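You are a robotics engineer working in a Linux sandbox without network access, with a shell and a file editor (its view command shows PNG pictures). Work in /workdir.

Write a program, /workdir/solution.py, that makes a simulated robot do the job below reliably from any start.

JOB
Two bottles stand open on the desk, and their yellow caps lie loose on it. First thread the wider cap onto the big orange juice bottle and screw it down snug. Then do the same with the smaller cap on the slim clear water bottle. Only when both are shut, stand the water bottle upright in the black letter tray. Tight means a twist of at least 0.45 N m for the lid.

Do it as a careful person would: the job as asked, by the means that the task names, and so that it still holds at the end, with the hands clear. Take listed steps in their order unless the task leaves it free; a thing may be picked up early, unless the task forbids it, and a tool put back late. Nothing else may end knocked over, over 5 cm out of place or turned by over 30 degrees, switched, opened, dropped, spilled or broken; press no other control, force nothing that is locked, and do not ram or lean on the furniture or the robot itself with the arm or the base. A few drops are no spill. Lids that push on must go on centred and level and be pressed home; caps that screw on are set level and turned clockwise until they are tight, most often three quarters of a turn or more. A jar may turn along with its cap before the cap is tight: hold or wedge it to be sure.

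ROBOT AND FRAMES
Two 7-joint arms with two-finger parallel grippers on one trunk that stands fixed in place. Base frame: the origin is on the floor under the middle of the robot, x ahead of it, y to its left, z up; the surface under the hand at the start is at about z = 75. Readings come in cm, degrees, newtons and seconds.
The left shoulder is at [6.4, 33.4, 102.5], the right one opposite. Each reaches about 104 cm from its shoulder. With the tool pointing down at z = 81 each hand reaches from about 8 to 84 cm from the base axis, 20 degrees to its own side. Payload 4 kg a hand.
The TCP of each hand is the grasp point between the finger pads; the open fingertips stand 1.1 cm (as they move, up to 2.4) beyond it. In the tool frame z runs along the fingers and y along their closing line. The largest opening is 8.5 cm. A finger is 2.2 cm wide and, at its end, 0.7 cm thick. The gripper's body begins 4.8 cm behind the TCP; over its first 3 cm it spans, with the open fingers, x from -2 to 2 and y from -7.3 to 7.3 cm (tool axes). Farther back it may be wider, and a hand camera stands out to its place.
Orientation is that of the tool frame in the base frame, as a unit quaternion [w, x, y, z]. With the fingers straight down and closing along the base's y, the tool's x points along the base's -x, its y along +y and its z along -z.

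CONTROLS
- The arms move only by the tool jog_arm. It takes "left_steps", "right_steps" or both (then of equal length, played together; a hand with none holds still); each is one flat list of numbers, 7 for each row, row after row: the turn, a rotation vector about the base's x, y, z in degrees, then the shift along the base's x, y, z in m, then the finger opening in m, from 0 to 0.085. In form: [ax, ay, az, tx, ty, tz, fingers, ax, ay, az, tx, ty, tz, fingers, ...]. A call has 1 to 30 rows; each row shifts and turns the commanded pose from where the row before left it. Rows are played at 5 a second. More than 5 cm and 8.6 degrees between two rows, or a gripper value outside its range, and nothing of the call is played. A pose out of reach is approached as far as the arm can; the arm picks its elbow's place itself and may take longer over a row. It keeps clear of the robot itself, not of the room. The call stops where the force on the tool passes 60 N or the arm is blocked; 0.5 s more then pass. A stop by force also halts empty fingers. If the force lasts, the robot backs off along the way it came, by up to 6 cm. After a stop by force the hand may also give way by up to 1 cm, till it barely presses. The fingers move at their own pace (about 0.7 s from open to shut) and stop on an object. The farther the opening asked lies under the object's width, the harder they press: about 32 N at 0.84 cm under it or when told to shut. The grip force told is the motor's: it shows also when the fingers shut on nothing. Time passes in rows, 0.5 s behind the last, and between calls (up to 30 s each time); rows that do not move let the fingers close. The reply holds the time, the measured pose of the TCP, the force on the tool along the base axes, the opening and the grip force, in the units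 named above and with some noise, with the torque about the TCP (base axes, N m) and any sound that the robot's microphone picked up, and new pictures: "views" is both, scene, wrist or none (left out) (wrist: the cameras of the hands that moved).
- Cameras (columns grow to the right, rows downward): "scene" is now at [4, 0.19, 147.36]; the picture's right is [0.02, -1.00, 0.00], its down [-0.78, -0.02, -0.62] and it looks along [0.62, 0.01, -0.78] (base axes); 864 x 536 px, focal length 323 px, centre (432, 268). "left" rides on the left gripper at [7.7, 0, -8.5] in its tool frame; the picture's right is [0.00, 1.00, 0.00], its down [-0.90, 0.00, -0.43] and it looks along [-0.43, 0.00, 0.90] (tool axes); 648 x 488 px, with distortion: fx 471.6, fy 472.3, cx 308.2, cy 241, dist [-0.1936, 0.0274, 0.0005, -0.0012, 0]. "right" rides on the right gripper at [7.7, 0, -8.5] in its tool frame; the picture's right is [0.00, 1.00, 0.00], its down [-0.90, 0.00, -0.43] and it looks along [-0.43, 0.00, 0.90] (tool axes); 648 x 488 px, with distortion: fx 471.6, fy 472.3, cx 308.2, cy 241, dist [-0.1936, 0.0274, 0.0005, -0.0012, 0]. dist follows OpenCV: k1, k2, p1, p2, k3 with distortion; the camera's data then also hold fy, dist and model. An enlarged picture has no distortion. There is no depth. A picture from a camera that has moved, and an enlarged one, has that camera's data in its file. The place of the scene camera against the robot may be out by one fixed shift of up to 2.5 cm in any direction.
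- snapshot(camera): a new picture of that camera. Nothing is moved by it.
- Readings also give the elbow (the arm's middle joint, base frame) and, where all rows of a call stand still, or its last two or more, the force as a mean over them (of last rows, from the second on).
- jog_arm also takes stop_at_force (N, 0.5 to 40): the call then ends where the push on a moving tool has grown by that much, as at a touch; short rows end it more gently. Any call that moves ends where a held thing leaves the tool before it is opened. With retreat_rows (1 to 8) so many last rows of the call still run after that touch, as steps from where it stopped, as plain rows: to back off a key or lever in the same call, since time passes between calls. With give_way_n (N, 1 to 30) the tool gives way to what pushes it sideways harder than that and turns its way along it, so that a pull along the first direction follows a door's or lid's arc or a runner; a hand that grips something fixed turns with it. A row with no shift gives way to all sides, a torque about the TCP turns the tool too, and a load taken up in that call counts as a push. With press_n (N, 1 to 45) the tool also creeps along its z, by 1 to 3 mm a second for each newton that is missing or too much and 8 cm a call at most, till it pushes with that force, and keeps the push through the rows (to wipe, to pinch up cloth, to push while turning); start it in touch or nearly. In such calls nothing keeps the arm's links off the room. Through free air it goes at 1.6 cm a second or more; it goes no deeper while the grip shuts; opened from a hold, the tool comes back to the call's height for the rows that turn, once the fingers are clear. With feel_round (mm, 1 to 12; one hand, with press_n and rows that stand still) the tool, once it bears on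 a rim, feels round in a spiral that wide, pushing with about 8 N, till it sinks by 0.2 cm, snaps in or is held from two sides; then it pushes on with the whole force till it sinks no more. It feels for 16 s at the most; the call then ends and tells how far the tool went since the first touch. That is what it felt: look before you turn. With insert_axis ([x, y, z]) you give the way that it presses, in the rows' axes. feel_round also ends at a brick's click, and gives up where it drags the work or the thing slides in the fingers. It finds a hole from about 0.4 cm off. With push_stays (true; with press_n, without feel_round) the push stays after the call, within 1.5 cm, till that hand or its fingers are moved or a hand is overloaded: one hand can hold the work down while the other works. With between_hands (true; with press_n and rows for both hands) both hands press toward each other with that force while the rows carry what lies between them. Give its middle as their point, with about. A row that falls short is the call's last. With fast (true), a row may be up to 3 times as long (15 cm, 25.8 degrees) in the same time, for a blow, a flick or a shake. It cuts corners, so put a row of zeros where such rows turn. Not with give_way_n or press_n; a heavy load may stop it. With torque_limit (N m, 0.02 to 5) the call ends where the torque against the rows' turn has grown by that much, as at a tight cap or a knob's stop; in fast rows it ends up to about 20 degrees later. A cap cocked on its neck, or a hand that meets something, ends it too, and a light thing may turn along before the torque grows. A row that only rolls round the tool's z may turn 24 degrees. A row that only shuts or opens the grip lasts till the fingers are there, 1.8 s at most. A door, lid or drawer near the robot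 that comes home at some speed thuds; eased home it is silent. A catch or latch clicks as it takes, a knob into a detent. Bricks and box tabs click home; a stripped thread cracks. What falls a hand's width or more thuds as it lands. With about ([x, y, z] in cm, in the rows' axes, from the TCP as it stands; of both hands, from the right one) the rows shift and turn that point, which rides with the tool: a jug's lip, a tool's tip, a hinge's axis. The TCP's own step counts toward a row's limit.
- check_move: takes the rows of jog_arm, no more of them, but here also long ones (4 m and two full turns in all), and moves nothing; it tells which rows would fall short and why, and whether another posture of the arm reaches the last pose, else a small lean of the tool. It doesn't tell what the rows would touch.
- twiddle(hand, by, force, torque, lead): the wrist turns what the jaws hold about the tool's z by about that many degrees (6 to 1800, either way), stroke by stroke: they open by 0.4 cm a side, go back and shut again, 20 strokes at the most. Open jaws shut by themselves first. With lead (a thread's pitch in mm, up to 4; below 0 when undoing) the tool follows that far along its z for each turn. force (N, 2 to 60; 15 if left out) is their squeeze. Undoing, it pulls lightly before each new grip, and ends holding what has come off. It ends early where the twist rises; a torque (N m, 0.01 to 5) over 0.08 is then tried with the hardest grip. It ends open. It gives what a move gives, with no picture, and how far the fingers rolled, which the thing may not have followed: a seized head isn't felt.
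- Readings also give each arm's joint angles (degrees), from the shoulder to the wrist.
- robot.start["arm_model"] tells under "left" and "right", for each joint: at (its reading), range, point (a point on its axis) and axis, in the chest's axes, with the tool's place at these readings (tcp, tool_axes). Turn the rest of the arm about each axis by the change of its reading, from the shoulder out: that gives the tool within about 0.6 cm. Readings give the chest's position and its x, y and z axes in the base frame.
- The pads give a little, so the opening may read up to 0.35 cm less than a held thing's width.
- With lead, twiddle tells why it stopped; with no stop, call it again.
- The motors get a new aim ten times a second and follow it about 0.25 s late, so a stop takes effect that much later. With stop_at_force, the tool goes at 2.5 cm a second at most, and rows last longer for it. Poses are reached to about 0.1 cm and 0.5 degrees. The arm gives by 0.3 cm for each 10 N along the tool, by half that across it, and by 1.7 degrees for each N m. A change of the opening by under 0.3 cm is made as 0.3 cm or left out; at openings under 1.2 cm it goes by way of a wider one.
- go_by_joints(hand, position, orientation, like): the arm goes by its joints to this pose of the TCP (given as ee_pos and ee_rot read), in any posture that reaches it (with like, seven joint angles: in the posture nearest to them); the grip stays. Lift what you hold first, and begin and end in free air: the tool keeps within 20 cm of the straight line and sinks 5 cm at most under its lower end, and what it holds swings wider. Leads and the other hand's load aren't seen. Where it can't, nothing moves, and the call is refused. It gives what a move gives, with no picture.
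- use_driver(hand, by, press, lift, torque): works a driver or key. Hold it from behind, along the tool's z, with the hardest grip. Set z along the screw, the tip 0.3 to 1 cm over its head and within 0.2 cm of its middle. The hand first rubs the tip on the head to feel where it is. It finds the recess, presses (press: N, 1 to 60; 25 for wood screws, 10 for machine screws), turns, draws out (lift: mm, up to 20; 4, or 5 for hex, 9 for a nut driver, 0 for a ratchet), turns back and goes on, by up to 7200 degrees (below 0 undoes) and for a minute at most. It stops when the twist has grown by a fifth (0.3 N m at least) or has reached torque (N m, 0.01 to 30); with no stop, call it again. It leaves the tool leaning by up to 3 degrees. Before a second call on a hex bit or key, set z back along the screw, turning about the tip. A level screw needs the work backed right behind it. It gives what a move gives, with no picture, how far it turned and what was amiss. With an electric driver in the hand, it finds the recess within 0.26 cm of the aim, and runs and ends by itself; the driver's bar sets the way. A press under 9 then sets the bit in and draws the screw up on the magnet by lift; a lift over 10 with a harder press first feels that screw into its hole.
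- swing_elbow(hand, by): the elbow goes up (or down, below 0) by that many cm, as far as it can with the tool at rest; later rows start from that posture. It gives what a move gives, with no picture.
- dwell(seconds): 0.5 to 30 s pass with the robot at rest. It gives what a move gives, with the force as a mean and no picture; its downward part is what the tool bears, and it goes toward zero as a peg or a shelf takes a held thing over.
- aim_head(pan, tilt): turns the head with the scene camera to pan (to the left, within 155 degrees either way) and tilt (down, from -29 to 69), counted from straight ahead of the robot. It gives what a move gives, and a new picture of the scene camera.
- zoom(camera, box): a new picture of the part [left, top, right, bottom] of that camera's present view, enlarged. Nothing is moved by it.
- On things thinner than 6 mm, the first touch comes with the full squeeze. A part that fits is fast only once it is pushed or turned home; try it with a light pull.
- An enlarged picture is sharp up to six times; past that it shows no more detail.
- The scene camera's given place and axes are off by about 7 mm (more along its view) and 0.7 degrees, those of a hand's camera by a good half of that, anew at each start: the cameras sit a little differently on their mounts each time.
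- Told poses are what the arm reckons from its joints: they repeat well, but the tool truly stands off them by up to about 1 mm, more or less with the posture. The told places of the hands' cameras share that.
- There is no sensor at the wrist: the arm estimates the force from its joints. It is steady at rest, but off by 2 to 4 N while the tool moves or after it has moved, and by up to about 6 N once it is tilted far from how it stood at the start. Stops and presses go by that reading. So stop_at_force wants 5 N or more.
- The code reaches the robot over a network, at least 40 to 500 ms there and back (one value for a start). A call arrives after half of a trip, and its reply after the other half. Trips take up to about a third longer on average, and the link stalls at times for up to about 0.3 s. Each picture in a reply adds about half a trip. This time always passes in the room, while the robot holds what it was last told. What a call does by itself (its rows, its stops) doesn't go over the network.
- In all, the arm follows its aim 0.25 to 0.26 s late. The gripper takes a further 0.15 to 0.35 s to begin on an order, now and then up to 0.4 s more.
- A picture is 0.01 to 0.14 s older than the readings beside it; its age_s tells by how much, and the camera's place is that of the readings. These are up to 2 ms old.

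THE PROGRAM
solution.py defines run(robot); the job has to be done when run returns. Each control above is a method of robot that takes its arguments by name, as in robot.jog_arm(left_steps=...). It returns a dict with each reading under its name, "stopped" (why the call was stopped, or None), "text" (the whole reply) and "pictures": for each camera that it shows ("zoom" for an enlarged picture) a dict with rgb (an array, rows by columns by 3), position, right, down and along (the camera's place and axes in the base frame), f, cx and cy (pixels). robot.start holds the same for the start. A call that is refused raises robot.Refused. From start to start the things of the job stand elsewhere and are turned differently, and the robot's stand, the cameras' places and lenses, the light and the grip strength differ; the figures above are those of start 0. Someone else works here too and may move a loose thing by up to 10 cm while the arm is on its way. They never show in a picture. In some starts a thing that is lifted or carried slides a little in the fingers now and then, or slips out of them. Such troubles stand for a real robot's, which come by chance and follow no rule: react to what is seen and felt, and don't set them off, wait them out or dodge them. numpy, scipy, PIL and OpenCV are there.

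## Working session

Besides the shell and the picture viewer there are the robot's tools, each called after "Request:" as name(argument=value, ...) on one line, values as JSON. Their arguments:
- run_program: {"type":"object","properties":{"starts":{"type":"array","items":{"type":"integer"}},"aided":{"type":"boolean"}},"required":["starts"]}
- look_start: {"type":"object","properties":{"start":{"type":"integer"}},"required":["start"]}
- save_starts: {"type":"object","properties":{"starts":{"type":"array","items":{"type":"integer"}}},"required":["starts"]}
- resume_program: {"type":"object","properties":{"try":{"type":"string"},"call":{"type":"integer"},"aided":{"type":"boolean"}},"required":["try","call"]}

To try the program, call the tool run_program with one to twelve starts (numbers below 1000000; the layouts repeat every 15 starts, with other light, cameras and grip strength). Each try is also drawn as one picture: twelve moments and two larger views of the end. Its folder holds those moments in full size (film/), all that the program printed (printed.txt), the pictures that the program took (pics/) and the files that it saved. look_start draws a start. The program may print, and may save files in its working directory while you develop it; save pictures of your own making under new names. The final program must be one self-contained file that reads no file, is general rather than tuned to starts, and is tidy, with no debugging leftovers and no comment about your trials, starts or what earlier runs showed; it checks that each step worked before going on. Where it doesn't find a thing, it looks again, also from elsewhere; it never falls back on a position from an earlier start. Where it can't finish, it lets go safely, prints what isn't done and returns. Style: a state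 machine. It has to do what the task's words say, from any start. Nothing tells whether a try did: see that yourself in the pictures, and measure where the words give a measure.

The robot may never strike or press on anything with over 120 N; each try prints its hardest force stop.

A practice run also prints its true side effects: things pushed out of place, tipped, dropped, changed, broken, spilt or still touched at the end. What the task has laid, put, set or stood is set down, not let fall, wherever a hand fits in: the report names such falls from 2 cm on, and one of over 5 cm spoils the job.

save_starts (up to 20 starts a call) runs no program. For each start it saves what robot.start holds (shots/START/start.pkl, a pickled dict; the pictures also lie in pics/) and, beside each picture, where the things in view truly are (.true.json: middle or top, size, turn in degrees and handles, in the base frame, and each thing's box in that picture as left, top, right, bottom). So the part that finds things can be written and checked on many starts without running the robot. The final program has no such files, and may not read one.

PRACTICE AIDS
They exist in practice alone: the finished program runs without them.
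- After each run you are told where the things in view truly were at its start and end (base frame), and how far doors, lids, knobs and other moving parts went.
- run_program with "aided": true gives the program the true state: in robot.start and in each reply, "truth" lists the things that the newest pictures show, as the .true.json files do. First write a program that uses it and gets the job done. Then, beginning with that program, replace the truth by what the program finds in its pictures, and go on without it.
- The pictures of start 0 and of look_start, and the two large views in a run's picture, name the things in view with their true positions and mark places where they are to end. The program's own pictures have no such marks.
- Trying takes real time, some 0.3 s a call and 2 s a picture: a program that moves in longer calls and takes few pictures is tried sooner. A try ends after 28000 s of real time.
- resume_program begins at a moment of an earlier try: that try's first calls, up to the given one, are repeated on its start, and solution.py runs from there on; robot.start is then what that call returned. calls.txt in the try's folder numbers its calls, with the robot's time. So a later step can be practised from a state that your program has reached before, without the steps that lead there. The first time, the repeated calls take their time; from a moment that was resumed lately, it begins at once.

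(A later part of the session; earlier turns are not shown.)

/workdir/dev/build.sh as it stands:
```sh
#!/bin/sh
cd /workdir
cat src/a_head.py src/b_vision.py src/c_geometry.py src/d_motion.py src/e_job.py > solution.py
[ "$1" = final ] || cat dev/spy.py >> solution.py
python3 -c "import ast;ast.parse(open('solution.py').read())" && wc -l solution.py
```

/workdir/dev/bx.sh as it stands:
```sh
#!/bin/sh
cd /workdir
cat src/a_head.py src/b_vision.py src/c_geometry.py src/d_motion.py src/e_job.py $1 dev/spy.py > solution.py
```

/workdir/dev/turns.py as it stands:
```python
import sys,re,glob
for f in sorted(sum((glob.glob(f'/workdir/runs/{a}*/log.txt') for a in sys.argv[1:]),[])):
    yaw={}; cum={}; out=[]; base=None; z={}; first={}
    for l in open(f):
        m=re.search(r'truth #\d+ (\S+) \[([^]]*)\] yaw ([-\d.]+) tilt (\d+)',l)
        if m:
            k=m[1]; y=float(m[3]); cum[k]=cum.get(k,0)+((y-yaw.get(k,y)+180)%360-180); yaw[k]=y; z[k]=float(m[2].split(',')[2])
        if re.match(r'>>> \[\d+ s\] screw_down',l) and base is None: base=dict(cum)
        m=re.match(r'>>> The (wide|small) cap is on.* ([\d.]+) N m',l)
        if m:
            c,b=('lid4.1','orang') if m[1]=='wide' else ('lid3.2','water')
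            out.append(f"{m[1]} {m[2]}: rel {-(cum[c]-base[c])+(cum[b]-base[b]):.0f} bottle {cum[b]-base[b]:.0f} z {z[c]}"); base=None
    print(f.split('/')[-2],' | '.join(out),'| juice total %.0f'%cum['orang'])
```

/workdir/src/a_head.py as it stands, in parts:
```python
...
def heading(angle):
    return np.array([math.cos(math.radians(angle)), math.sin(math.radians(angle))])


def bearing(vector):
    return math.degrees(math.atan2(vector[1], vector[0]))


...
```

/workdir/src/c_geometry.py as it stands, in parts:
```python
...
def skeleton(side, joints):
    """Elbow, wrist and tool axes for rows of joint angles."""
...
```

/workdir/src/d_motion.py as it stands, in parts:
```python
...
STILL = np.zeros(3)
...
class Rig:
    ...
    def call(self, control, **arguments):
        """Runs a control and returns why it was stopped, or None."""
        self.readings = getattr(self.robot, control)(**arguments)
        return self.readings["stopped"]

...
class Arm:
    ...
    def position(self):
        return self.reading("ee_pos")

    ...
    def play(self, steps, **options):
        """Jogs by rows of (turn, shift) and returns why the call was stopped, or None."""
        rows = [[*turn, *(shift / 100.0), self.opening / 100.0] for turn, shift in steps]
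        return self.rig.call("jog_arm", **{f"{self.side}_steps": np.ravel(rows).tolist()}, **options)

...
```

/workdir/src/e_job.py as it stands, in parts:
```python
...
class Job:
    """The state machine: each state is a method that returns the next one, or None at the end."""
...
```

```bash
cd /workdir && cat > dev/grips.py <<'E'
import sys,glob,re
import numpy as np
src=''.join(open(f'/workdir/src/{n}.py').read() for n in('a_head','b_vision','c_geometry'))
exec(src)
for f in sorted(sum((glob.glob(f'/workdir/runs/{a}*/log.txt') for a in sys.argv[1:]),[])):
    L=open(f).read().split('\n')
    pos={}; state=''; pend=None
    for l in L:
        m=re.match(r'\s+truth #\d+ (water|orang) \[(.*?)\] yaw (\S+) tilt (\S+)',l)
        if m: pos[m[1]]=(np.array(eval(m[2])),int(m[4]),float(m[3]))
        if l.startswith('>>> ['): state=l.split()[3]
        m=re.match(r'#(\d+) jog_arm (.*?) t=(\S+) (left|right) n=(\d+) p=\[(.*?)\] g=(\S+)/(\S+) F=(\[.*?\]) .*?q=(\[.*?\])',l)
        if m and pos and state in('bring_near','lay_out_cap'):
            p=np.array(eval(m[6])); g=float(m[7]); F=float(m[8])
            if pend:
                print(pend,'->',g,m[9],'OUT' if g<2.4 else ''); pend=None; continue
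            if m[5]=='3' and m[2]=='{}' and F>15 and 2.3<g<3.8 and 95<p[2]<97.3:
                k=min(pos,key=lambda k:np.linalg.norm(pos[k][0][:2]-p[:2]))
                R=skeleton(m[4],np.array(eval(m[10]),float))[2][0]
                d=pos[k][0][:2]-p[:2]; yaw=bearing(R[:,1])-90
                pend=f"{f.split('/')[3]} {k} {m[4]} pitch {np.degrees(np.arcsin(-R[2,2])):.0f} ahead {d@heading(yaw):.2f} side {d@heading(yaw+90):.2f} z {p[2]} rel {(pos[k][2]-yaw)%180:.0f} tilt {pos[k][1]} {g}/{F:.0f}"
E
python3 dev/grips.py 021 024 028 029 032 036
```

```text
021_start13 orang left pitch 45 ahead 0.56 side -0.09 z 96.24 rel 134 tilt 0 3.44/29 -> 3.44 [-1.9, -0.5, -1.2] 
021_start13 water left pitch 64 ahead 0.28 side -0.10 z 96.92 rel 179 tilt 0 2.64/28 -> 2.64 [-1.2, -0.8, -5.8] 
021_start3 water left pitch 65 ahead 1.14 side 0.16 z 96.94 rel 178 tilt 0 2.6/38 -> 2.6 [0.3, 0.6, -6.4] 
021_start9 orang right pitch 65 ahead 0.63 side -0.20 z 96.18 rel 5 tilt 0 3.52/33 -> 3.52 [0.7, -0.5, -4.5] 
024_start14 water right pitch 65 ahead 0.43 side 0.16 z 96.91 rel 51 tilt 0 2.59/26 -> 2.59 [0.9, 2.3, -3.4] 
024_start18 water left pitch 65 ahead 0.25 side 0.08 z 96.95 rel 180 tilt 0 2.64/39 -> 2.6 [0.4, 1.6, -0.3] 
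024_start2 water left pitch 65 ahead 0.40 side 0.51 z 96.93 rel 157 tilt 0 2.65/35 -> 2.65 [-0.8, 0.9, -1.7] 
024_start22 water left pitch 65 ahead 0.29 side 0.09 z 96.98 rel 97 tilt 0 2.61/31 -> 2.61 [0.3, 0.0, -4.7] 
024_start24 orang right pitch 65 ahead 0.97 side 0.07 z 96.23 rel 125 tilt 0 3.48/32 -> 3.48 [1.2, 0.7, -3.9] 
024_start24 water left pitch 65 ahead 0.58 side -0.09 z 97.05 rel 55 tilt 0 2.6/32 -> 2.6 [0.3, -0.4, -6.0] 
024_start28 orang left pitch 44 ahead 0.66 side -0.25 z 96.29 rel 133 tilt 0 3.46/42 -> 3.46 [-1.1, 0.9, -3.6] 
024_start28 water left pitch 65 ahead 0.27 side -0.20 z 97.02 rel 179 tilt 0 2.63/42 -> 2.63 [-0.6, 1.0, -5.4] 
024_start5 water left pitch 65 ahead 0.52 side -0.30 z 96.98 rel 70 tilt 0 2.61/43 -> 2.61 [0.2, 1.1, -4.6] 
024_start6 water right pitch 65 ahead 0.74 side -0.09 z 96.92 rel 152 tilt 0 2.65/45 -> 2.65 [-0.8, 1.2, -3.8] 
028_start21 water right pitch 64 ahead 1.20 side -0.40 z 96.93 rel 151 tilt 0 2.6/42 -> 2.6 [0.7, 2.0, -5.1] 
028_start29 water right pitch 65 ahead 0.29 side -0.22 z 96.93 rel 51 tilt 0 2.59/27 -> 2.59 [-0.2, -1.1, -4.5] 
028_start33 water left pitch 65 ahead 0.64 side -0.09 z 96.95 rel 180 tilt 0 2.6/35 -> 2.6 [0.2, -1.4, -4.7] 
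028_start34 orang right pitch 90 ahead 0.39 side -0.10 z 95.97 rel 95 tilt 0 3.57/30 -> 3.51 [-1.3, -1.5, -4.0] 
028_start34 orang right pitch 90 ahead 0.37 side -0.02 z 96.01 rel 104 tilt 0 3.45/30 -> 3.45 [0.1, -2.2, -4.2] 
028_start34 orang right pitch 90 ahead 0.33 side -0.03 z 95.9 rel 80 tilt 0 3.51/30 -> 3.51 [-1.8, 0.2, -3.5] 
028_start34 orang right pitch 90 ahead 0.40 side -0.09 z 96.03 rel 77 tilt 0 3.48/29 -> 3.48 [-0.7, -2.3, -4.6] 
028_start34 orang right pitch 89 ahead 0.24 side -0.02 z 96.05 rel 81 tilt 0 3.51/29 -> 3.51 [0.1, -1.6, -3.9] 
028_start34 orang right pitch 90 ahead 0.35 side 0.08 z 95.96 rel 78 tilt 0 3.48/30 -> 3.48 [2.4, 0.2, -2.8] 
028_start34 orang right pitch 89 ahead 0.20 side -0.14 z 96.11 rel 81 tilt 0 3.51/30 -> 3.51 [-1.3, -1.4, -3.3] 
028_start34 orang right pitch 90 ahead 0.31 side -0.00 z 95.99 rel 78 tilt 0 3.48/30 -> 2.35 [-1.9, -1.6, -1.2] OUT
028_start34 orang right pitch 90 ahead 0.38 side 0.02 z 96.02 rel 72 tilt 0 3.48/29 -> 3.48 [0.7, -0.9, -3.4] 
028_start37 water left pitch 65 ahead 0.81 side -0.55 z 97.04 rel 8 tilt 0 2.6/34 -> 2.6 [-1.3, -0.4, -5.0] 
028_start39 orang right pitch 64 ahead 0.48 side 0.02 z 96.33 rel 5 tilt 0 3.53/35 -> 3.53 [0.6, 0.9, -2.7] 
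028_start39 water left pitch 65 ahead 0.66 side -0.16 z 96.94 rel 54 tilt 0 2.6/34 -> 2.6 [0.1, -0.2, -5.0] 
028_start43 orang left pitch 45 ahead 1.22 side -0.03 z 96.19 rel 134 tilt 0 3.43/33 -> 3.43 [-0.4, 1.8, -4.8] 
028_start43 water left pitch 65 ahead 0.56 side -0.11 z 96.95 rel 179 tilt 0 2.6/33 -> 2.6 [-1.0, 1.0, -6.4] 
032_start47 water left pitch 65 ahead 0.96 side 0.43 z 96.97 rel 157 tilt 0 2.6/43 -> 2.6 [2.2, -0.9, -4.9] 
032_start48 water left pitch 65 ahead 0.42 side 0.12 z 96.93 rel 180 tilt 0 2.65/27 -> 0.0 [-0.6, -1.8, 0.8] OUT
032_start48 water left pitch 64 ahead 0.48 side 0.04 z 96.96 rel 0 tilt 0 2.65/27 -> 2.65 [0.8, -0.6, -4.1] 
032_start50 water left pitch 65 ahead 0.52 side 0.40 z 96.89 rel 70 tilt 0 2.59/28 -> 2.59 [-1.9, 1.3, -3.3] 
032_start51 water right pitch 65 ahead 0.44 side -0.03 z 96.94 rel 152 tilt 0 2.65/34 -> 2.65 [1.6, -0.3, -2.4] 
032_start63 water left pitch 65 ahead 0.39 side 0.23 z 96.92 rel 180 tilt 0 2.64/41 -> 2.64 [-0.4, -0.1, -5.3] 
036_start33 water left pitch 65 ahead 0.64 side -0.13 z 96.98 rel 180 tilt 0 2.6/35 -> 2.6 [1.1, 0.4, -4.7] 
036_start47 water left pitch 65 ahead 0.94 side 0.45 z 97.05 rel 157 tilt 0 2.6/43 -> 2.6 [0.6, -0.4, -4.5] 
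036_start62 water left pitch 65 ahead 0.28 side -0.00 z 96.87 rel 7 tilt 0 2.65/25 -> 0.0 [-1.7, 0.3, -1.2] OUT
036_start62 water left pitch 65 ahead 0.34 side 0.06 z 96.91 rel 159 tilt 0 2.59/25 -> 2.59 [-0.7, -0.2, -6.2] 
036_start66 water right pitch 65 ahead 1.19 side -0.26 z 96.96 rel 151 tilt 0 2.6/41 -> 2.6 [-0.7, 0.7, -4.2] 
036_start67 water left pitch 64 ahead 0.46 side 0.03 z 96.94 rel 7 tilt 0 2.6/34 -> 2.6 [-0.7, -0.7, -7.2] 
036_start77 water right pitch 66 ahead 0.15 side -0.04 z 97.03 rel 99 tilt 0 2.58/42 -> 2.58 [0.2, 0.6, -4.5] 
036_start78 water left pitch 65 ahead 0.98 side -0.02 z 97.03 rel 179 tilt 0 2.6/36 -> 0.0 [-0.3, 0.6, -0.5] OUT
036_start78 water left pitch 65 ahead 1.04 side -0.07 z 96.96 rel 179 tilt 0 2.6/36 -> 2.6 [-0.9, 1.1, -6.4] 
036_start88 orang right pitch 65 ahead 1.41 side 0.02 z 96.22 rel 144 tilt 0 3.48/38 -> 3.48 [1.6, -1.7, -3.9] 
036_start88 water left pitch 65 ahead -0.13 side 0.14 z 96.9 rel 179 tilt 0 2.64/39 -> 2.64 [0.4, -0.7, -4.6] 
036_start92 water left pitch 64 ahead 0.88 side 0.24 z 97.0 rel 156 tilt 0 2.61/41 -> 2.61 [2.8, 2.2, -4.2] 
```

```bash
cd /workdir && dev/build.sh
```

```text
1418 solution.py
```

Request:
run_program(starts=[47,77,92,61,65,69,71,72,73,74,79,85], aided=true)

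```text
start 47: the program ran to its end; ended at 523 s after 248 calls; force stops 0; side effects: none; picture: runs/037_start47/film.png
truly, at the start (base frame, cm): orange juice bottle middle [46.5, -17.1, 85.4], turned -67.0 degrees; water bottle middle [67.1, -0.6, 85.6], turned 97.0 degrees; letter tray top [59.9, 24.0, 75.4], turned -115.0 degrees; lid middle [42.0, -29.0, 75.7], turned 90.0 degrees; lid middle [40.0, -5.0, 75.6], turned 90.0 degrees
truly, at the end (base frame, cm): orange juice bottle middle [46.2, -17.2, 85.4], turned -70.0 degrees; water bottle middle [62.4, 22.4, 86.0], turned 88.0 degrees; letter tray top [59.9, 24.0, 75.4], turned -115.0 degrees
[0 s] survey
[22 s] choose [ 46.2 -17.5] [67. -1.] [ 41.7 -29.5] [39.9 -5.5]
[22 s] steady
[71 s] fetch_cap
[100 s] seat_cap
[123 s] screw_down
[159 s] tighten
The wide cap is on the juice bottle, tightened with 0.78 N m.
[174 s] let_go
[195 s] choose [ 46.2 -17.1] [67. -1.] [39.9 -5.5]
[195 s] bring_near
[234 s] choose [ 46.2 -17.1] [57. -3.] [39.9 -5.5]
[234 s] steady
[281 s] let_go
[293 s] choose [ 46.2 -17.1] [57.1 -3.1] [39.9 -5.5]
[293 s] steady
[342 s] fetch_cap
[371 s] seat_cap
[383 s] screw_down
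[395 s] tighten
The small cap is on the water bottle, tightened with 0.73 N m.
[424 s] let_go
[443 s] choose [ 46.2 -17.1] [57.1 -3.4]
[443 s] stow
[496 s] survey
[518 s] choose [ 45.9 -17.7] [62.  22.3]
[518 s] finish
Both bottles are shut, and the water bottle stands in the tray.

start 77: the program ran to its end; ended at 621 s after 277 calls; force stops 0; side effects: none; picture: runs/037_start77/film.png
truly, at the start (base frame, cm): orange juice bottle middle [46.5, -17.1, 85.4], turned -67.0 degrees; water bottle middle [67.1, -0.6, 85.6], turned 97.0 degrees; letter tray top [59.9, 24.0, 75.4], turned -115.0 degrees; lid middle [42.0, -29.0, 75.7], turned 90.0 degrees; lid middle [40.0, -5.0, 75.6], turned 90.0 degrees
truly, at the end (base frame, cm): orange juice bottle middle [46.7, -17.2, 85.4], turned -69.0 degrees; water bottle middle [62.2, 26.5, 86.0], turned 57.0 degrees; letter tray top [59.9, 24.0, 75.4], turned -116.0 degrees
[0 s] survey
[21 s] choose [ 46.7 -17.3] [67.6 -0.6] [ 42.3 -29.1] [40.4 -5.4]
[21 s] steady
[72 s] fetch_cap
[102 s] seat_cap
[120 s] screw_down
[154 s] tighten
The wide cap is on the juice bottle, tightened with 0.72 N m.
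[172 s] let_go
[193 s] choose [ 46.7 -17.1] [67.6 -0.6] [40.4 -5.4]
[193 s] bring_near
[233 s] choose [ 46.7 -17.1] [57. -3.] [40.4 -5.4]
[233 s] steady
[274 s] let_go
[286 s] choose [ 46.7 -17.1] [56.6 -3.1] [40.4 -5.4]
[286 s] steady
[332 s] let_go
[344 s] choose [ 46.7 -17.1] [56.6 -3.1] [40.4 -5.4]
[344 s] steady
[396 s] fetch_cap
[428 s] seat_cap
[445 s] screw_down
[458 s] tighten
The small cap is on the water bottle, tightened with 0.69 N m.
[515 s] let_go
[537 s] choose [ 46.7 -17.1] [56.6 -3.1]
[537 s] stow
[591 s] survey
[615 s] choose [ 46.8 -17.1] [62.3 26.6]
[615 s] finish
Both bottles are shut, and the water bottle stands in the tray.

start 92: the program ran to its end; ended at 540 s after 228 calls; force stops 0; side effects: none; picture: runs/037_start92/film.png
truly, at the start (base frame, cm): orange juice bottle middle [46.5, -17.1, 85.4], turned -67.0 degrees; water bottle middle [67.1, -0.6, 85.6], turned 97.0 degrees; letter tray top [59.9, 24.0, 75.4], turned -115.0 degrees; lid middle [40.0, -5.0, 75.6], turned 90.0 degrees; lid middle [42.0, -29.0, 75.7], turned 90.0 degrees; letter tray middle [59.9, 24.0, 78.2], turned -115.0 degrees
truly, at the end (base frame, cm): orange juice bottle middle [46.7, -17.3, 85.4], turned -69.0 degrees; water bottle middle [62.4, 25.6, 86.0], turned 87.0 degrees; letter tray top [59.9, 24.0, 75.4], turned -115.0 degrees
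[0 s] survey
[23 s] choose [ 46.9 -16.4] [67.2 -0.4] [ 42.2 -28.6] [40. -4.]
[23 s] steady
[76 s] fetch_cap
[108 s] seat_cap
[128 s] screw_down
[141 s] tighten
The wide cap is on the juice bottle, tightened with 0.71 N m.
[162 s] let_go
[185 s] choose [ 46.8 -17.2] [67.2 -0.4] [40. -4.]
[185 s] bring_near
[224 s] choose [ 46.8 -17.2] [57. -3.] [40. -4.]
[224 s] steady
[274 s] let_go
[287 s] choose [ 46.8 -17.2] [57.6 -2.9] [40. -4.]
[287 s] steady
[341 s] fetch_cap
[373 s] seat_cap
[385 s] screw_down
[398 s] tighten
The small cap is on the water bottle, tightened with 0.81 N m.
[432 s] let_go
[453 s] choose [ 46.8 -17.2] [57.8 -3.1]
[453 s] stow
[509 s] survey
[534 s] choose [ 46.9 -17.1] [62.2 25.4]
[534 s] finish
Both bottles are shut, and the water bottle stands in the tray.

start 61: the program ran to its end; ended at 465 s after 218 calls; force stops 0; side effects: none; picture: runs/037_start61/film.png
truly, at the start (base frame, cm): orange juice bottle middle [27.3, -19.9, 85.4], turned 20.0 degrees; water bottle middle [48.9, 6.2, 85.6], turned 19.0 degrees; letter tray top [37.9, 33.9, 75.4], turned 136.0 degrees; lid middle [37.0, -29.0, 75.7], turned 90.0 degrees; letter tray middle [37.9, 33.9, 78.2], turned 136.0 degrees; lid middle [35.0, -5.0, 75.6], turned 90.0 degrees
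truly, at the end (base frame, cm): orange juice bottle middle [27.4, -20.1, 85.4], turned 20.0 degrees; water bottle middle [37.0, 32.9, 86.0], turned 4.0 degrees; lid middle [37.0, 32.9, 96.4], turned -60.0 degrees; lid middle [27.4, -20.1, 95.4], turned 9.0 degrees
[0 s] survey
[24 s] choose [ 27.8 -20.6] [49.6  5.6] [ 37.3 -29.9] [35.4 -6.1]
[24 s] steady
[75 s] fetch_cap
[108 s] seat_cap
[125 s] screw_down
[138 s] tighten
The wide cap is on the juice bottle, tightened with 0.73 N m.
[158 s] let_go
[178 s] choose [ 27.5 -20.1] [49.6  5.6] [35.4 -6.1]
[178 s] steady
[229 s] fetch_cap
[260 s] seat_cap
[277 s] screw_down
[282 s] tighten
[310 s] screw_down
[320 s] tighten
The small cap is on the water bottle, tightened with 0.68 N m.
[367 s] let_go
[387 s] choose [ 27.5 -20.1] [49.1  6. ]
[387 s] stow
[437 s] survey
[460 s] choose [ 27.8 -20.8] [37.4 32.9]
[460 s] finish
Both bottles are shut, and the water bottle stands in the tray.

start 65: the program ran to its end; ended at 502 s after 219 calls; force stops 0; side effects: none; picture: runs/037_start65/film.png
truly, at the start (base frame, cm): orange juice bottle middle [47.5, -18.6, 85.4], turned -78.0 degrees; water bottle middle [68.8, 12.8, 85.6], turned 172.0 degrees; letter tray top [38.0, 30.3, 75.4], turned -131.0 degrees; letter tray middle [38.0, 30.3, 78.2], turned -131.0 degrees; lid middle [37.0, -29.0, 75.7], turned 90.0 degrees; lid middle [35.0, -5.0, 75.6], turned 90.0 degrees
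truly, at the end (base frame, cm): orange juice bottle middle [47.6, -18.7, 85.4], turned -78.0 degrees; water bottle middle [41.5, 32.5, 86.0], turned 160.0 degrees; letter tray top [38.0, 30.3, 75.4], turned -132.0 degrees; lid middle [41.5, 32.5, 96.4], turned -77.0 degrees
[0 s] survey
[26 s] choose [ 46.9 -18.6] [68.2 12.7] [ 36.6 -28.6] [34.4 -5.1]
[26 s] steady
[78 s] fetch_cap
[115 s] seat_cap
[135 s] screw_down
[164 s] tighten
The wide cap is on the juice bottle, tightened with 0.70 N m.
[187 s] let_go
[207 s] choose [ 47.5 -18.7] [68.2 12.7] [34.4 -5.1]
[207 s] bring_near
[246 s] choose [ 47.5 -18.7] [54.  3.] [34.4 -5.1]
[246 s] steady
[302 s] fetch_cap
[334 s] seat_cap
[350 s] screw_down
[363 s] tighten
The small cap is on the water bottle, tightened with 0.73 N m.
[394 s] let_go
[415 s] choose [ 47.5 -18.7] [53.7  3.3]
[415 s] stow
[472 s] survey
[496 s] choose [ 47.  -18.5] [42.2 32. ]
[496 s] finish
Both bottles are shut, and the water bottle stands in the tray.

start 69: the program ran to its end; ended at 552 s after 248 calls; force stops 0; side effects: none; picture: runs/037_start69/film.png
truly, at the start (base frame, cm): orange juice bottle middle [72.7, -30.8, 85.4], turned 157.0 degrees; water bottle middle [68.7, 9.7, 85.6], turned -116.0 degrees; letter tray top [61.4, 36.3, 75.4], turned 78.0 degrees; lid middle [45.0, -5.0, 75.6], turned 90.0 degrees
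truly, at the end (base frame, cm): orange juice bottle middle [72.6, -31.6, 85.4], turned 158.0 degrees; water bottle middle [59.9, 37.3, 86.0], turned -131.0 degrees; letter tray top [61.4, 36.3, 75.4], turned 78.0 degrees; lid middle [59.9, 37.3, 96.4], turned 166.0 degrees
[0 s] survey
[28 s] choose [ 72.6 -30.9] [68.6  9.8] [ 46.9 -29.1] [45. -5.]
[28 s] bring_near
[61 s] choose [ 66. -33.] [68.6  9.8] [ 46.9 -29.1] [45. -5.]
[61 s] steady
[102 s] fetch_cap
[136 s] seat_cap
SLIDE -0.11
[151 s] screw_down
[180 s] tighten
The wide cap is on the juice bottle, tightened with 0.66 N m.
[204 s] let_go
[225 s] choose [ 66.  -33.3] [68.6  9.8] [45. -5.]
[225 s] bring_near
[267 s] choose [ 66.  -33.3] [54.  3.] [45. -5.]
[267 s] steady
[328 s] fetch_cap
[359 s] seat_cap
[368 s] screw_down
[382 s] tighten
The small cap is on the water bottle, tightened with 0.74 N m.
[415 s] let_go
[437 s] choose [ 66.  -33.3] [53.3  3.2]
[437 s] put_back
[475 s] choose [ 72.6 -30.9] [53.3  3.2]
[475 s] stow
[523 s] survey
[546 s] choose [ 72.4 -31.4] [59.8 36.9]
[546 s] finish
Both bottles are shut, and the water bottle stands in the tray.

start 71: the program ran to its end; ended at 768 s after 333 calls; force stops 0; side effects: none; picture: runs/037_start71/film.png
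truly, at the start (base frame, cm): orange juice bottle middle [46.0, -35.1, 85.4], turned 122.0 degrees; water bottle middle [47.6, -2.7, 85.6], turned -16.0 degrees; letter tray top [48.4, 38.0, 75.4], turned 87.0 degrees; lid middle [37.0, -34.0, 75.7], turned 90.0 degrees; lid middle [35.0, -10.0, 75.6], turned 90.0 degrees
truly, at the end (base frame, cm): orange juice bottle middle [46.6, -34.3, 85.4], turned 125.0 degrees; water bottle middle [47.9, 41.7, 86.0], turned -34.0 degrees; letter tray top [48.4, 38.0, 75.4], turned 87.0 degrees; lid middle [47.9, 41.7, 96.4], turned -120.0 degrees; lid middle [46.6, -34.3, 95.4], turned 52.0 degrees
[0 s] survey
[22 s] choose [ 46.6 -34.6] [47.9 -2. ] [ 37.7 -33.5] [35.2 -9.3]
[22 s] lay_out_cap
lay_out_cap: no clear way for the arm
[35 s] recover
[35 s] survey
[50 s] choose [ 46.6 -34.6] [47.9 -2.1] [ 37.7 -33.5] [35.2 -9.3]
[50 s] bring_near
[82 s] choose [ 54. -42.] [47.9 -2.1] [ 37.7 -33.5] [35.2 -9.3]
[82 s] lay_out_cap
[128 s] choose [ 54. -42.] [47.9 -2.1] [ 36. -42.] [35.2 -9.3]
[128 s] steady
[175 s] fetch_cap
[210 s] seat_cap
seat_cap: the wide cap has slid too far in the fingers
[218 s] recover
[257 s] survey
[290 s] choose [ 54.2 -42.1] [47.9 -2. ] [ 36.2 -42.5] [35.2 -9.3]
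[290 s] steady
[333 s] fetch_cap
[369 s] seat_cap
SLIDE 0.49
[405 s] screw_down
[417 s] tighten
The wide cap is on the juice bottle, tightened with 0.77 N m.
[442 s] let_go
[465 s] choose [ 54.  -42.5] [47.9 -2. ] [35.2 -9.3]
[465 s] steady
[522 s] fetch_cap
[554 s] seat_cap
SLIDE 0.1
[571 s] screw_down
[584 s] tighten
The small cap is on the water bottle, tightened with 0.70 N m.
[618 s] let_go
[639 s] choose [ 54.  -42.5] [47.8 -2.7]
[639 s] put_back
[679 s] choose [ 46.6 -34.6] [47.8 -2.7]
[679 s] stow
[738 s] survey
[762 s] choose [ 47.2 -33.8] [48.2 41.9]
[762 s] finish
Both bottles are shut, and the water bottle stands in the tray.

start 72: the program ran to its end; ended at 525 s after 223 calls; force stops 0; side effects: none; picture: runs/037_start72/film.png
truly, at the start (base frame, cm): orange juice bottle middle [50.4, -30.6, 85.4], turned 134.0 degrees; water bottle middle [60.5, -5.6, 85.6], turned -144.0 degrees; letter tray top [59.3, 26.4, 75.4], turned 128.0 degrees; lid middle [37.0, -34.0, 75.7], turned 90.0 degrees; lid middle [35.0, -10.0, 75.6], turned 90.0 degrees
truly, at the end (base frame, cm): orange juice bottle middle [50.8, -30.8, 85.4], turned 135.0 degrees; water bottle middle [59.8, 27.4, 86.0], turned -165.0 degrees; letter tray top [59.3, 26.4, 75.4], turned 129.0 degrees; lid middle [50.8, -30.8, 95.4], turned 58.0 degrees
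[0 s] survey
[28 s] choose [ 50.1 -31.1] [60.5 -6.2] [ 36.8 -34.5] [ 35.1 -10.6]
[28 s] steady
[80 s] fetch_cap
[118 s] seat_cap
[140 s] screw_down
[171 s] tighten
The wide cap is on the juice bottle, tightened with 0.76 N m.
[199 s] let_go
[223 s] choose [ 50.7 -30.9] [60.5 -6.2] [ 35.1 -10.6]
[223 s] steady
[288 s] fetch_cap
[322 s] seat_cap
[337 s] screw_down
[350 s] tighten
The small cap is on the water bottle, tightened with 0.58 N m.
[418 s] let_go
[440 s] choose [ 50.7 -30.9] [60.7 -5.8]
[440 s] stow
[498 s] survey
[521 s] choose [ 50.5 -31.2] [59.9 26.7]
[521 s] finish
Both bottles are shut, and the water bottle stands in the tray.

start 73: the program ran to its end; ended at 355 s after 196 calls; force stops 0; side effects: juice tipped; spilled 53 ml or g; juice was pushed out of place; something was spilt; picture: runs/037_start73/film.png
truly, at the start (base frame, cm): orange juice bottle middle [78.2, -6.3, 85.4], turned 135.0 degrees; water bottle middle [67.1, 14.3, 85.6], turned 12.0 degrees; letter tray top [37.3, 27.3, 75.4], turned -7.0 degrees; lid middle [37.0, -29.0, 75.7], turned 90.0 degrees; lid middle [35.0, -5.0, 75.6], turned 90.0 degrees; letter tray middle [37.3, 27.3, 78.2], turned -7.0 degrees
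truly, at the end (base frame, cm): orange juice bottle middle [55.2, -21.3, 79.1], turned 144.0 degrees; water bottle middle [67.1, 14.3, 85.6], turned 12.0 degrees; letter tray top [37.3, 27.3, 75.4], turned -7.0 degrees
[0 s] survey
[28 s] choose [79.1 -6.2] [67.9 14.6] [ 37.8 -29.1] [35.6 -4.7]
[28 s] bring_near
bring_near: stopped in row 15 (left hand): the held thing left the tool; the commanded pose is now the measured one
[60 s] recover
[68 s] survey
survey: the juice bottle isn't to be found
[125 s] recover
[125 s] survey
survey: the juice bottle isn't to be found
[181 s] recover
[181 s] survey
survey: the juice bottle isn't to be found
[237 s] recover
[237 s] survey
survey: the juice bottle isn't to be found
[293 s] recover
[293 s] survey
survey: the juice bottle isn't to be found
[350 s] give_up
Not done: the juice bottle isn't shut tight; the water bottle isn't shut tight; the water bottle doesn't stand in the tray; the juice bottle isn't back in its place.

start 74: the program ran to its end; ended at 479 s after 222 calls; force stops 0; side effects: none; picture: runs/037_start74/film.png
truly, at the start (base frame, cm): orange juice bottle middle [61.2, -29.3, 85.4], turned 130.0 degrees; water bottle middle [60.1, 12.1, 85.6], turned 61.0 degrees; letter tray top [56.0, 34.8, 75.4], turned 100.0 degrees
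truly, at the end (base frame, cm): orange juice bottle middle [61.3, -29.3, 85.4], turned 128.0 degrees; water bottle middle [53.9, 37.4, 86.0], turned 48.0 degrees; letter tray top [56.0, 34.8, 75.4], turned 100.0 degrees; lid middle [53.9, 37.4, 96.4], turned -77.0 degrees
[0 s] survey
[25 s] choose [ 60.9 -28.8] [59.6 12.1] [ 36.6 -28.6] [34.5 -5.1]
[25 s] steady
[64 s] fetch_cap
[97 s] seat_cap
[116 s] screw_down
[144 s] tighten
The wide cap is on the juice bottle, tightened with 0.86 N m.
[170 s] let_go
[189 s] choose [ 61.6 -29.4] [59.6 12.1] [34.5 -5.1]
[189 s] bring_near
[230 s] choose [ 61.6 -29.4] [51.  6.] [34.5 -5.1]
[230 s] steady
[281 s] fetch_cap
[314 s] seat_cap
[333 s] screw_down
[347 s] tighten
The small cap is on the water bottle, tightened with 0.58 N m.
[379 s] let_go
[399 s] choose [ 61.6 -29.4] [51.2  5.6]
[399 s] stow
[452 s] survey
[474 s] choose [ 61.7 -28.5] [54.  37.9]
[474 s] finish
Both bottles are shut, and the water bottle stands in the tray.

start 79: the program ran to its end; ended at 679 s after 299 calls; force stops 0; side effects: none; picture: runs/037_start79/film.png
truly, at the start (base frame, cm): orange juice bottle middle [44.8, -41.7, 85.4], turned -157.0 degrees; water bottle middle [35.5, 3.1, 85.6], turned -116.0 degrees; letter tray top [57.8, 19.8, 75.4], turned -177.0 degrees; letter tray middle [57.8, 19.8, 78.2], turned -177.0 degrees; lid middle [40.0, -5.0, 75.6], turned 90.0 degrees; lid middle [42.0, -29.0, 75.7], turned 90.0 degrees
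truly, at the end (base frame, cm): orange juice bottle middle [44.7, -41.7, 85.4], turned -158.0 degrees; water bottle middle [57.2, 20.9, 86.0], turned -117.0 degrees; letter tray top [57.8, 19.8, 75.4], turned -177.0 degrees; lid middle [44.7, -41.7, 95.4], turned 157.0 degrees
truly, parts that move: clamp jaw slides from 0 (shut) to 32 (open) mm: -0 at the start, -0 to -0 on the way, -0 at the end
[0 s] survey
[19 s] choose [ 45.1 -41.4] [35.5  3.6] [ 42.4 -28.5] [39.9 -4.4]
[19 s] lay_out_cap
[75 s] choose [ 45.1 -41.4] [35.5  3.6] [ 36. -21.] [39.9 -4.4]
[75 s] steady
[133 s] fetch_cap
fetch_cap: stopped in row 6 (right hand): the held thing left the tool; the commanded pose is now the measured one
[161 s] recover
[180 s] survey
[203 s] choose [ 45.1 -41.4] [35.5  3.7] [ 35.8 -20.7] [39.9 -4.4]
[203 s] steady
[248 s] fetch_cap
[280 s] seat_cap
[292 s] screw_down
[304 s] tighten
The wide cap is on the juice bottle, tightened with 0.72 N m.
[327 s] let_go
[347 s] choose [ 44.7 -41.8] [35.5  3.7] [39.9 -4.4]
[347 s] lay_out_cap
[395 s] choose [ 44.7 -41.8] [35.5  3.7] [42. -9.]
[395 s] steady
[448 s] fetch_cap
[479 s] seat_cap
[498 s] screw_down
[526 s] tighten
The small cap is on the water bottle, tightened with 0.67 N m.
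[580 s] let_go
[600 s] choose [ 44.7 -41.8] [35.5  3.1]
[600 s] stow
[652 s] survey
[674 s] choose [ 45.  -41.3] [57.2 20.8]
[674 s] finish
Both bottles are shut, and the water bottle stands in the tray.

start 85: the program ran to its end; ended at 514 s after 228 calls; force stops 0; side effects: none; picture: runs/037_start85/film.png
truly, at the start (base frame, cm): orange juice bottle middle [42.8, -6.7, 85.4], turned 164.0 degrees; water bottle middle [30.4, 7.7, 85.6], turned -71.0 degrees; letter tray top [38.2, 39.5, 75.4], turned 55.0 degrees; lid middle [35.0, -5.0, 75.6], turned 90.0 degrees; lid middle [37.0, -29.0, 75.7], turned 90.0 degrees; letter tray middle [38.2, 39.5, 78.2], turned 55.0 degrees
truly, at the end (base frame, cm): orange juice bottle middle [42.7, -6.7, 85.4], turned 162.0 degrees; water bottle middle [38.3, 39.9, 86.0], turned -90.0 degrees; letter tray top [38.2, 39.5, 75.4], turned 55.0 degrees; lid middle [38.3, 39.9, 96.4], turned -32.0 degrees; letter tray middle [38.2, 39.5, 78.3], turned 55.0 degrees
[0 s] survey
[22 s] choose [42.6 -6.1] [30.   8.3] [ 37.1 -28.4] [34.6 -4.5]
[22 s] steady
[72 s] fetch_cap
[103 s] seat_cap
[121 s] screw_down
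[148 s] tighten
The wide cap is on the juice bottle, tightened with 0.70 N m.
[168 s] let_go
[187 s] choose [42.7 -6.6] [30.   8.3] [34.6 -4.5]
[187 s] lay_out_cap
[243 s] choose [42.7 -6.6] [30.   8.3] [ 36. -21.]
[243 s] steady
[308 s] fetch_cap
[342 s] seat_cap
[355 s] screw_down
[368 s] tighten
The small cap is on the water bottle, tightened with 0.77 N m.
[417 s] let_go
[437 s] choose [42.7 -6.6] [30.2  7.8]
[437 s] stow
[488 s] survey
[510 s] choose [42.5 -6. ] [38.1 39.6]
[510 s] finish
Both bottles are shut, and the water bottle stands in the tray.
```

```bash
cd /workdir; sed -n 10,50p runs/037_start73/log.txt | sed -e 's/([lr] .*Tz=[-0-9.]*)//' | cut -c1-250; python3 dev/holds.py 037; python3 dev/turns.py 037
```

```text
#4 zoom {'camera': 'scene', 'box': [427, 255, 727, 441]}
#5 zoom {'camera': 'scene', 'box': [279, 267, 579, 453]}
#6 zoom {'camera': 'scene', 'box': [122, 280, 422, 466]}
#7 zoom {'camera': 'scene', 'box': [420, 179, 650, 322]}
#8 zoom {'camera': 'scene', 'box': [305, 187, 535, 329]}
#9 zoom {'camera': 'scene', 'box': [185, 194, 415, 337]}
#10 go_by_joints [10.0, -2.0, 0.0, 97.0, -0.0, 85.0, 141.0] t=17.7 right n=0 p=[35.07, -27.94, 110.97] g=8.51/0.0 F=[0.4, 0.3, -0.5] Tz=-0.02 q=[9, -3, -1, 97, 0, 85, 140] 
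#11 snapshot {'camera': 'right'}
#12 go_by_joints [32.0, 41.0, -0.0, 41.0, 18.0, 81.0, 133.0] t=21.6 right n=0 p=[68.46, -5.94, 110.96] g=8.51/0.0 F=[0.3, 0.3, -2.4] Tz=0.0 q=[31, 41, -1, 41, 19, 82, 132] 
#13 snapshot {'camera': 'right'}
#14 go_by_joints [46.0, 9.0, 0.0, 85.0, -0.0, 86.0, 142.0] t=24.9 right n=0 p=[32.43, -5.88, 111.0] g=8.51/0.0 F=[-0.6, 2.0, -0.4] Tz=-0.08 q=[46, 9, 0, 85, 0, 86, 141] 
#15 snapshot {'camera': 'right'}
#16 go_by_joints [49.0, 41.0, -0.0, 41.0, 18.0, 81.0, 133.0] t=28.1 right n=0 p=[57.42, 11.58, 110.93] g=8.51/0.0 F=[1.0, 2.1, -1.2] Tz=-0.19 q=[49, 41, 1, 41, 18, 81, 133] 
#17 snapshot {'camera': 'right'}
>>> [28 s] choose [79.1 -6.2] [67.9 14.6] [ 37.8 -29.1] [35.6 -4.7]
>>> [28 s] bring_near
#18 go_by_joints [70.0, -18.0, 92.0, 81.0, 18.0, 98.0, 159.0] t=33.5 right n=0 p=[30.03, -57.99, 115.99] g=8.51/0.1 F=[0.1, 1.7, 0.3] Tz=0.0 q=[65, -20, 86, 83, 20, 98, 159] 
#19 go_by_joints [39.0, 47.0, 0.0, 41.0, 32.0, 60.0, 131.0] t=40.7 left n=0 p=[76.36, -4.94, 110.97] g=8.51/0.0 F=[-0.6, 1.0, 0.0] Tz=-0.04 q=[38, 46, -1, 41, 33, 59, 131] 
#20 jog_arm {} t=42.0 left n=3 p=[76.36, -4.89, 111.02] g=8.51/0.1 F=[-0.5, 0.9, -0.1] Tz=-0.07 q=[38, 46, -1, 41, 33, 59, 131] 
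#21 jog_arm {} t=43.7 left n=5 p=[77.98, -6.32, 103.45] g=8.51/0.0 F=[1.0, 0.6, 0.1] Tz=0.08 q=[39, 51, 1, 45, 35, 52, 126] 
#22 snapshot {'camera': 'left'}
#23 jog_arm {'stop_at_force': 15.0} t=46.6 left n=4 p=[77.29, -6.2, 99.75] g=8.51/0.0 F=[-0.2, 0.3, 0.7] Tz=0.2 q=[40, 51, 3, 52, 36, 46, 121] 
#24 snapshot {'camera': 'left'}
#25 jog_arm {} t=48.2 left n=3 p=[77.18, -6.21, 99.77] g=8.51/0.0 F=[-0.5, 1.3, -0.2] Tz=-0.05 q=[40, 51, 3, 52, 37, 46, 120] 
#26 jog_arm {'stop_at_force': 9.0} t=52.3 left n=17 p=[77.19, -6.18, 96.11] g=8.51/0.1 F=[0.5, 0.3, 0.3] Tz=0.31 q=[41, 53, 4, 56, 38, 42, 117] 
#27 jog_arm {} t=54.6 left n=3 p=[77.19, -6.19, 96.14] g=3.43/30.9 F=[0.1, 0.2, 0.3] Tz=0.21 q=[41, 53, 4, 56, 38, 42, 117] 
#28 jog_arm {} t=56.7 left n=7 p=[77.18, -6.18, 98.91] g=3.43/30.8 F=[-0.6, 2.5, -2.5] Tz=-0.13 q=[40, 51, 3, 53, 37, 45, 120] 
      truth #28 orang [78.2, -6.2, 88.2] yaw 135.0 tilt 0
#29 jog_arm {} t=60.1 left n=17 p=[62.06, -14.87, 98.96] g=0.0/17.7 F=[1.1, 0.7, -2.2] Tz=0.01 q=[59, 45, 9, 66, 41, 49, 102]  || stopped in row 15 (left hand): the held thing left the tool; the commanded pose is now the measured one
      truth #29 orang [57.5, -23.3, 79.6] yaw 146.0 tilt 88
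>>> bring_near: stopped in row 15 (left hand): the held thing left the tool; the commanded pose is now the measured one
>>> [60 s] recover
#30 jog_arm {} t=62.0 left n=3 p=[62.06, -14.86, 98.94] g=2.2/0.2 F=[1.1, 0.5, -1.9] Tz=0.03 q=[59, 45, 9, 66, 41, 49, 102] 
      truth #30 orang [55.2, -21.3, 79.1] yaw 144.0 tilt 90
#31 jog_arm {} t=63.5 left n=4 p=[62.02, -14.88, 103.47] g=2.2/0.1 F=[0.1, 0.7, 0.1] Tz=-0.1 q=[58, 43, 7, 61, 40, 54, 106] 
#32 jog_arm {} t=65.2 left n=5 p=[62.04, -14.81, 111.06] g=2.2/0.1 F=[0.0, 2.2, -1.1] Tz=-0.24 q=[56, 41, 4, 51, 37, 64, 115] 
#33 jog_arm {} t=67.5 left n=3 p=[62.04, -14.81, 111.03] g=8.51/0.1 F=[-0.1, 2.1, -1.1] Tz=-0.24 q=[56, 41, 4, 51, 37, 64, 115] 
>>> [68 s] survey
#34 go_by_joints [70.0, -18.0, 92.0, 81.0, 18.0, 98.0, 159.0] t=72.0 left n=0 p=[29.97, 58.02, 115.94] g=8.51/0.1 F=[0.3, 2.2, -0.7] Tz=-0.09 q=[66, -20, 86, 82, 20, 98, 159] 
#35 snapshot {'camera': 'scene'}
#36 zoom {'camera': 'scene', 'box': [427, 255, 727, 441]}
037_start47 [0] #132 0.17/14 #133 0.37/17 let_go
037_start47 [169] #156 0.09/17 #157 0.09/33 fetch_cap seat_cap screw_down tighten [165] [160] [157] let_go [160]
037_start61 [115] #100 0.04/18 #101 0.04/35 fetch_cap seat_cap screw_down tighten screw_down tighten [111] 0.13@93.0 [106] [100] let_go
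037_start65 [76] #127 0.06/12 #128 0.06/38 fetch_cap seat_cap screw_down tighten [72] [68] [63] let_go [65]
037_start69 [148] #142 -0.11/17 #143 -0.11/34 fetch_cap seat_cap screw_down tighten -0.02@92.9 [142] [138] [133] 0.06@92.9 let_go [132]
037_start71 [80] #224 0.10/16 #225 0.11/33 fetch_cap seat_cap screw_down [79] tighten [72] [67] [61] let_go
037_start72 [120] #114 -0.04/15 #115 -0.05/32 fetch_cap seat_cap screw_down tighten [120] [116] 0.05@93.0 [110] [106] [100] let_go [99]
037_start74 [144] #128 -0.02/9 #129 -0.02/25 fetch_cap seat_cap screw_down [140] tighten 0.06@93.0 [136] [132] let_go
037_start77 [1] #122 0.18/9 #123 0.48/16 let_go
037_start77 [169] #146 0.19/8 #147 0.19/24 let_go
037_start77 [25] #170 0.14/12 #171 0.14/33 fetch_cap [25] seat_cap screw_down [20] tighten 0.22@92.9 [15] [10] [5] 0.55@92.8 [179] 0.40@92.8 0.26@92.8 [174] [169] [163] let_go [163]
037_start79 [160] #187 0.02/12 #188 0.02/25 fetch_cap seat_cap screw_down tighten [158] let_go
037_start85 [38] #126 -0.03/12 #127 -0.03/32 fetch_cap seat_cap screw_down [37] tighten [33] [28] [24] 0.07@92.9 [19] let_go [20]
037_start92 [1] #113 0.17/9 #114 0.34/17 let_go
037_start92 [169] #137 0.12/11 #138 0.12/39 [169] fetch_cap seat_cap screw_down tighten [164] [159] let_go [159]
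037_start47 wide 0.78: rel 271 bottle -2 z 95.4 | small 0.73: rel 270 bottle -12 z 96.0 | juice total -5
037_start61 wide 0.73: rel 260 bottle 0 z 95.4 | small 0.68: rel 270 bottle -15 z 96.0 | juice total 0
037_start65 wide 0.70: rel 265 bottle 0 z 95.4 | small 0.73: rel 270 bottle -13 z 96.0 | juice total 0
037_start69 wide 0.66: rel 263 bottle 0 z 95.4 | small 0.74: rel 270 bottle -15 z 96.0 | juice total 1
037_start71 wide 0.77: rel 264 bottle 0 z 95.4 | small 0.70: rel 267 bottle -19 z 96.0 | juice total 3
037_start72 wide 0.76: rel 266 bottle 0 z 95.4 | small 0.58: rel 272 bottle -20 z 96.0 | juice total 0
037_start73  | juice total 9
037_start74 wide 0.86: rel 268 bottle 0 z 95.4 | small 0.58: rel 268 bottle -12 z 96.0 | juice total 0
037_start77 wide 0.72: rel 262 bottle 0 z 95.4 | small 0.69: rel 270 bottle -42 z 96.0 | juice total -1
037_start79 wide 0.72: rel 263 bottle 0 z 95.4 | small 0.67: rel 271 bottle -2 z 96.0 | juice total -1
037_start85 wide 0.70: rel 267 bottle 0 z 95.4 | small 0.77: rel 268 bottle -19 z 96.0 | juice total 0
037_start92 wide 0.71: rel 261 bottle 0 z 95.4 | small 0.81: rel 271 bottle -10 z 96.0 | juice total -1
```

View /workdir/runs/037_start73/film.png

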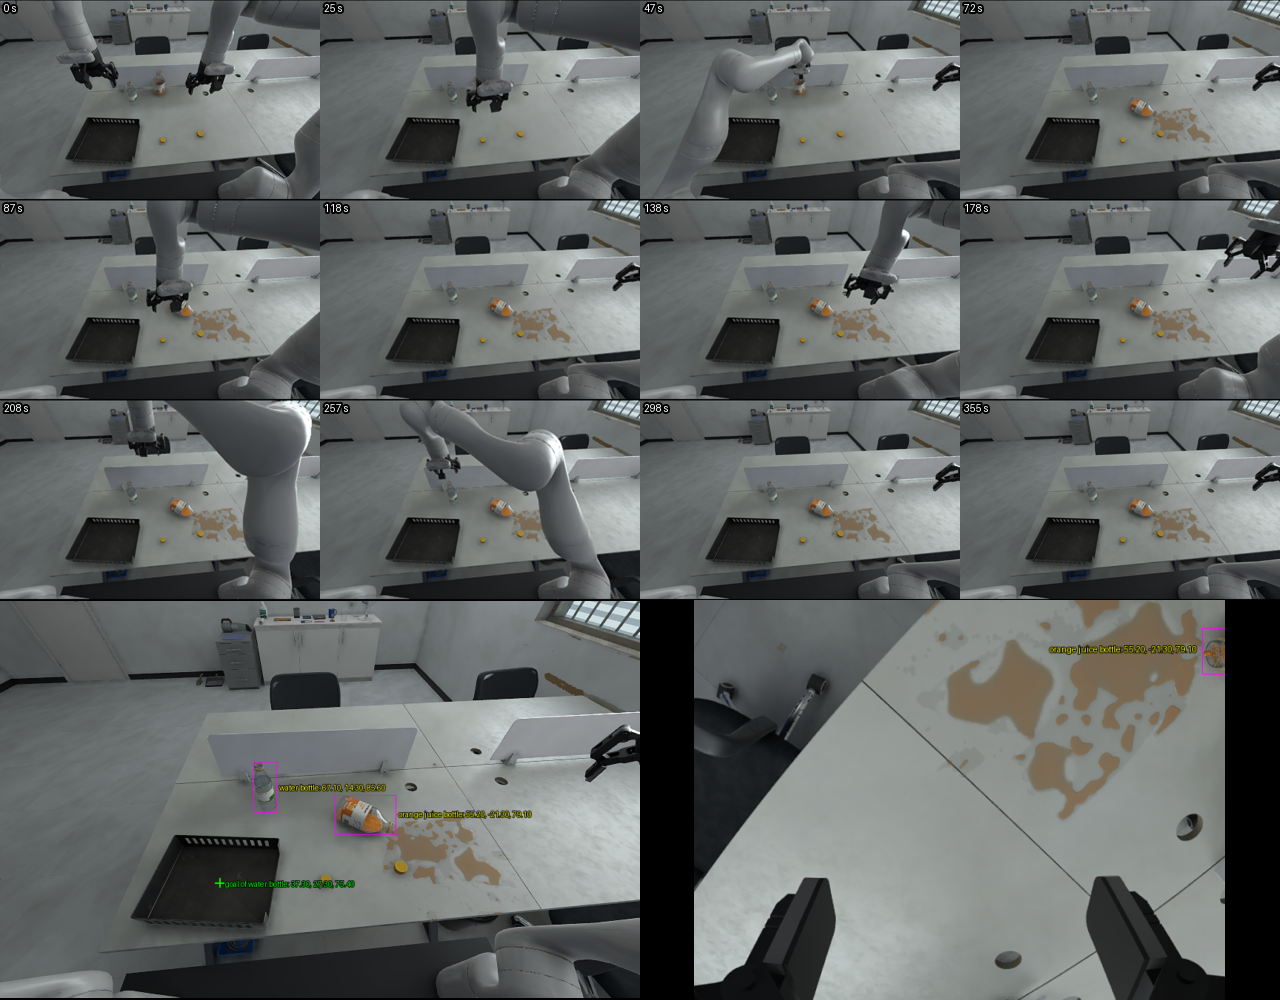

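```bash
cd /workdir && cat > dev/x_slip.py <<'E'



def run(robot):
    job = Job(robot)
    arm = job.left
    arm.opening = 0.0
    goal = np.array([62.0, -14.9, arm.position[2]])
    step = (goal - arm.position) / 18
    for i in range(18):
        stopped = arm.play([(STILL, step)])
        t = [t for t in job.rig.readings['truth'] if t['name'].startswith('orang')]
        print(i, job.rig.readings['clock'], arm.position, arm.gap, t and (np.array(t[0]['centre']) - arm.position).round(1), t and t[0]['tilt'], stopped)
        if stopped: break
    job.rig.call('dwell', seconds=2)
E
dev/bx.sh dev/x_slip.py; grep -A12 "steady" runs/037_start71/log.txt | head -0; grep -B8 -A3 "no clear way" runs/037_start71/log.txt | cut -c1-260
```

```text
#12 go_by_joints [35.0, 4.0, -0.0, 90.0, 0.0, 85.0, -141.0] t=19.0 right n=0 p=[34.38, -13.39, 110.97] g=8.5/0.1 F=[0.4, 0.8, -0.7] Tz=0.01 q=[29, 4, -6, 90, 1, 85, -142] (l [29.97, 57.99, 116.01] 8.5 Fz=0.8 Tz=-0.15)
#13 snapshot {'camera': 'right'}
#14 go_by_joints [34.0, 25.0, 0.0, 63.0, -0.0, 92.0, -142.0] t=21.7 right n=0 p=[46.58, -5.74, 110.9] g=8.5/0.1 F=[-0.6, 0.3, -0.6] Tz=0.05 q=[34, 25, 1, 63, 0, 92, -142] (l [29.98, 57.99, 116.01] 8.5 Fz=0.9 Tz=-0.16)
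#15 snapshot {'camera': 'right'}
>>> [22 s] choose [ 46.6 -34.6] [47.9 -2. ] [ 37.7 -33.5] [35.2 -9.3]
>>> [22 s] lay_out_cap
#16 go_by_joints [17.0, 18.0, 88.0, 81.0, -18.0, 98.0, -157.0] t=33.1 right n=0 p=[29.95, -57.99, 116.05] g=8.5/0.0 F=[0.3, 1.7, -1.0] Tz=-0.04 q=[23, 15, 92, 82, -15, 98, -158] (l [29.98, 57.99, 116.01] 8.5 Fz=0.6 Tz=-0.08)
#17 jog_arm {} t=34.6 left n=4 p=[30.01, 58.0, 120.96] g=8.5/0.1 F=[0.5, 0.0, 1.3] Tz=-0.17 q=[70, -19, 88, 72, 21, 107, 160] (r [29.98, -57.98, 116.04] 8.5 Fz=-1.4 Tz=-0.06)
>>> lay_out_cap: no clear way for the arm
>>> [35 s] recover
>>> [35 s] survey
#18 snapshot {'camera': 'scene'}
```

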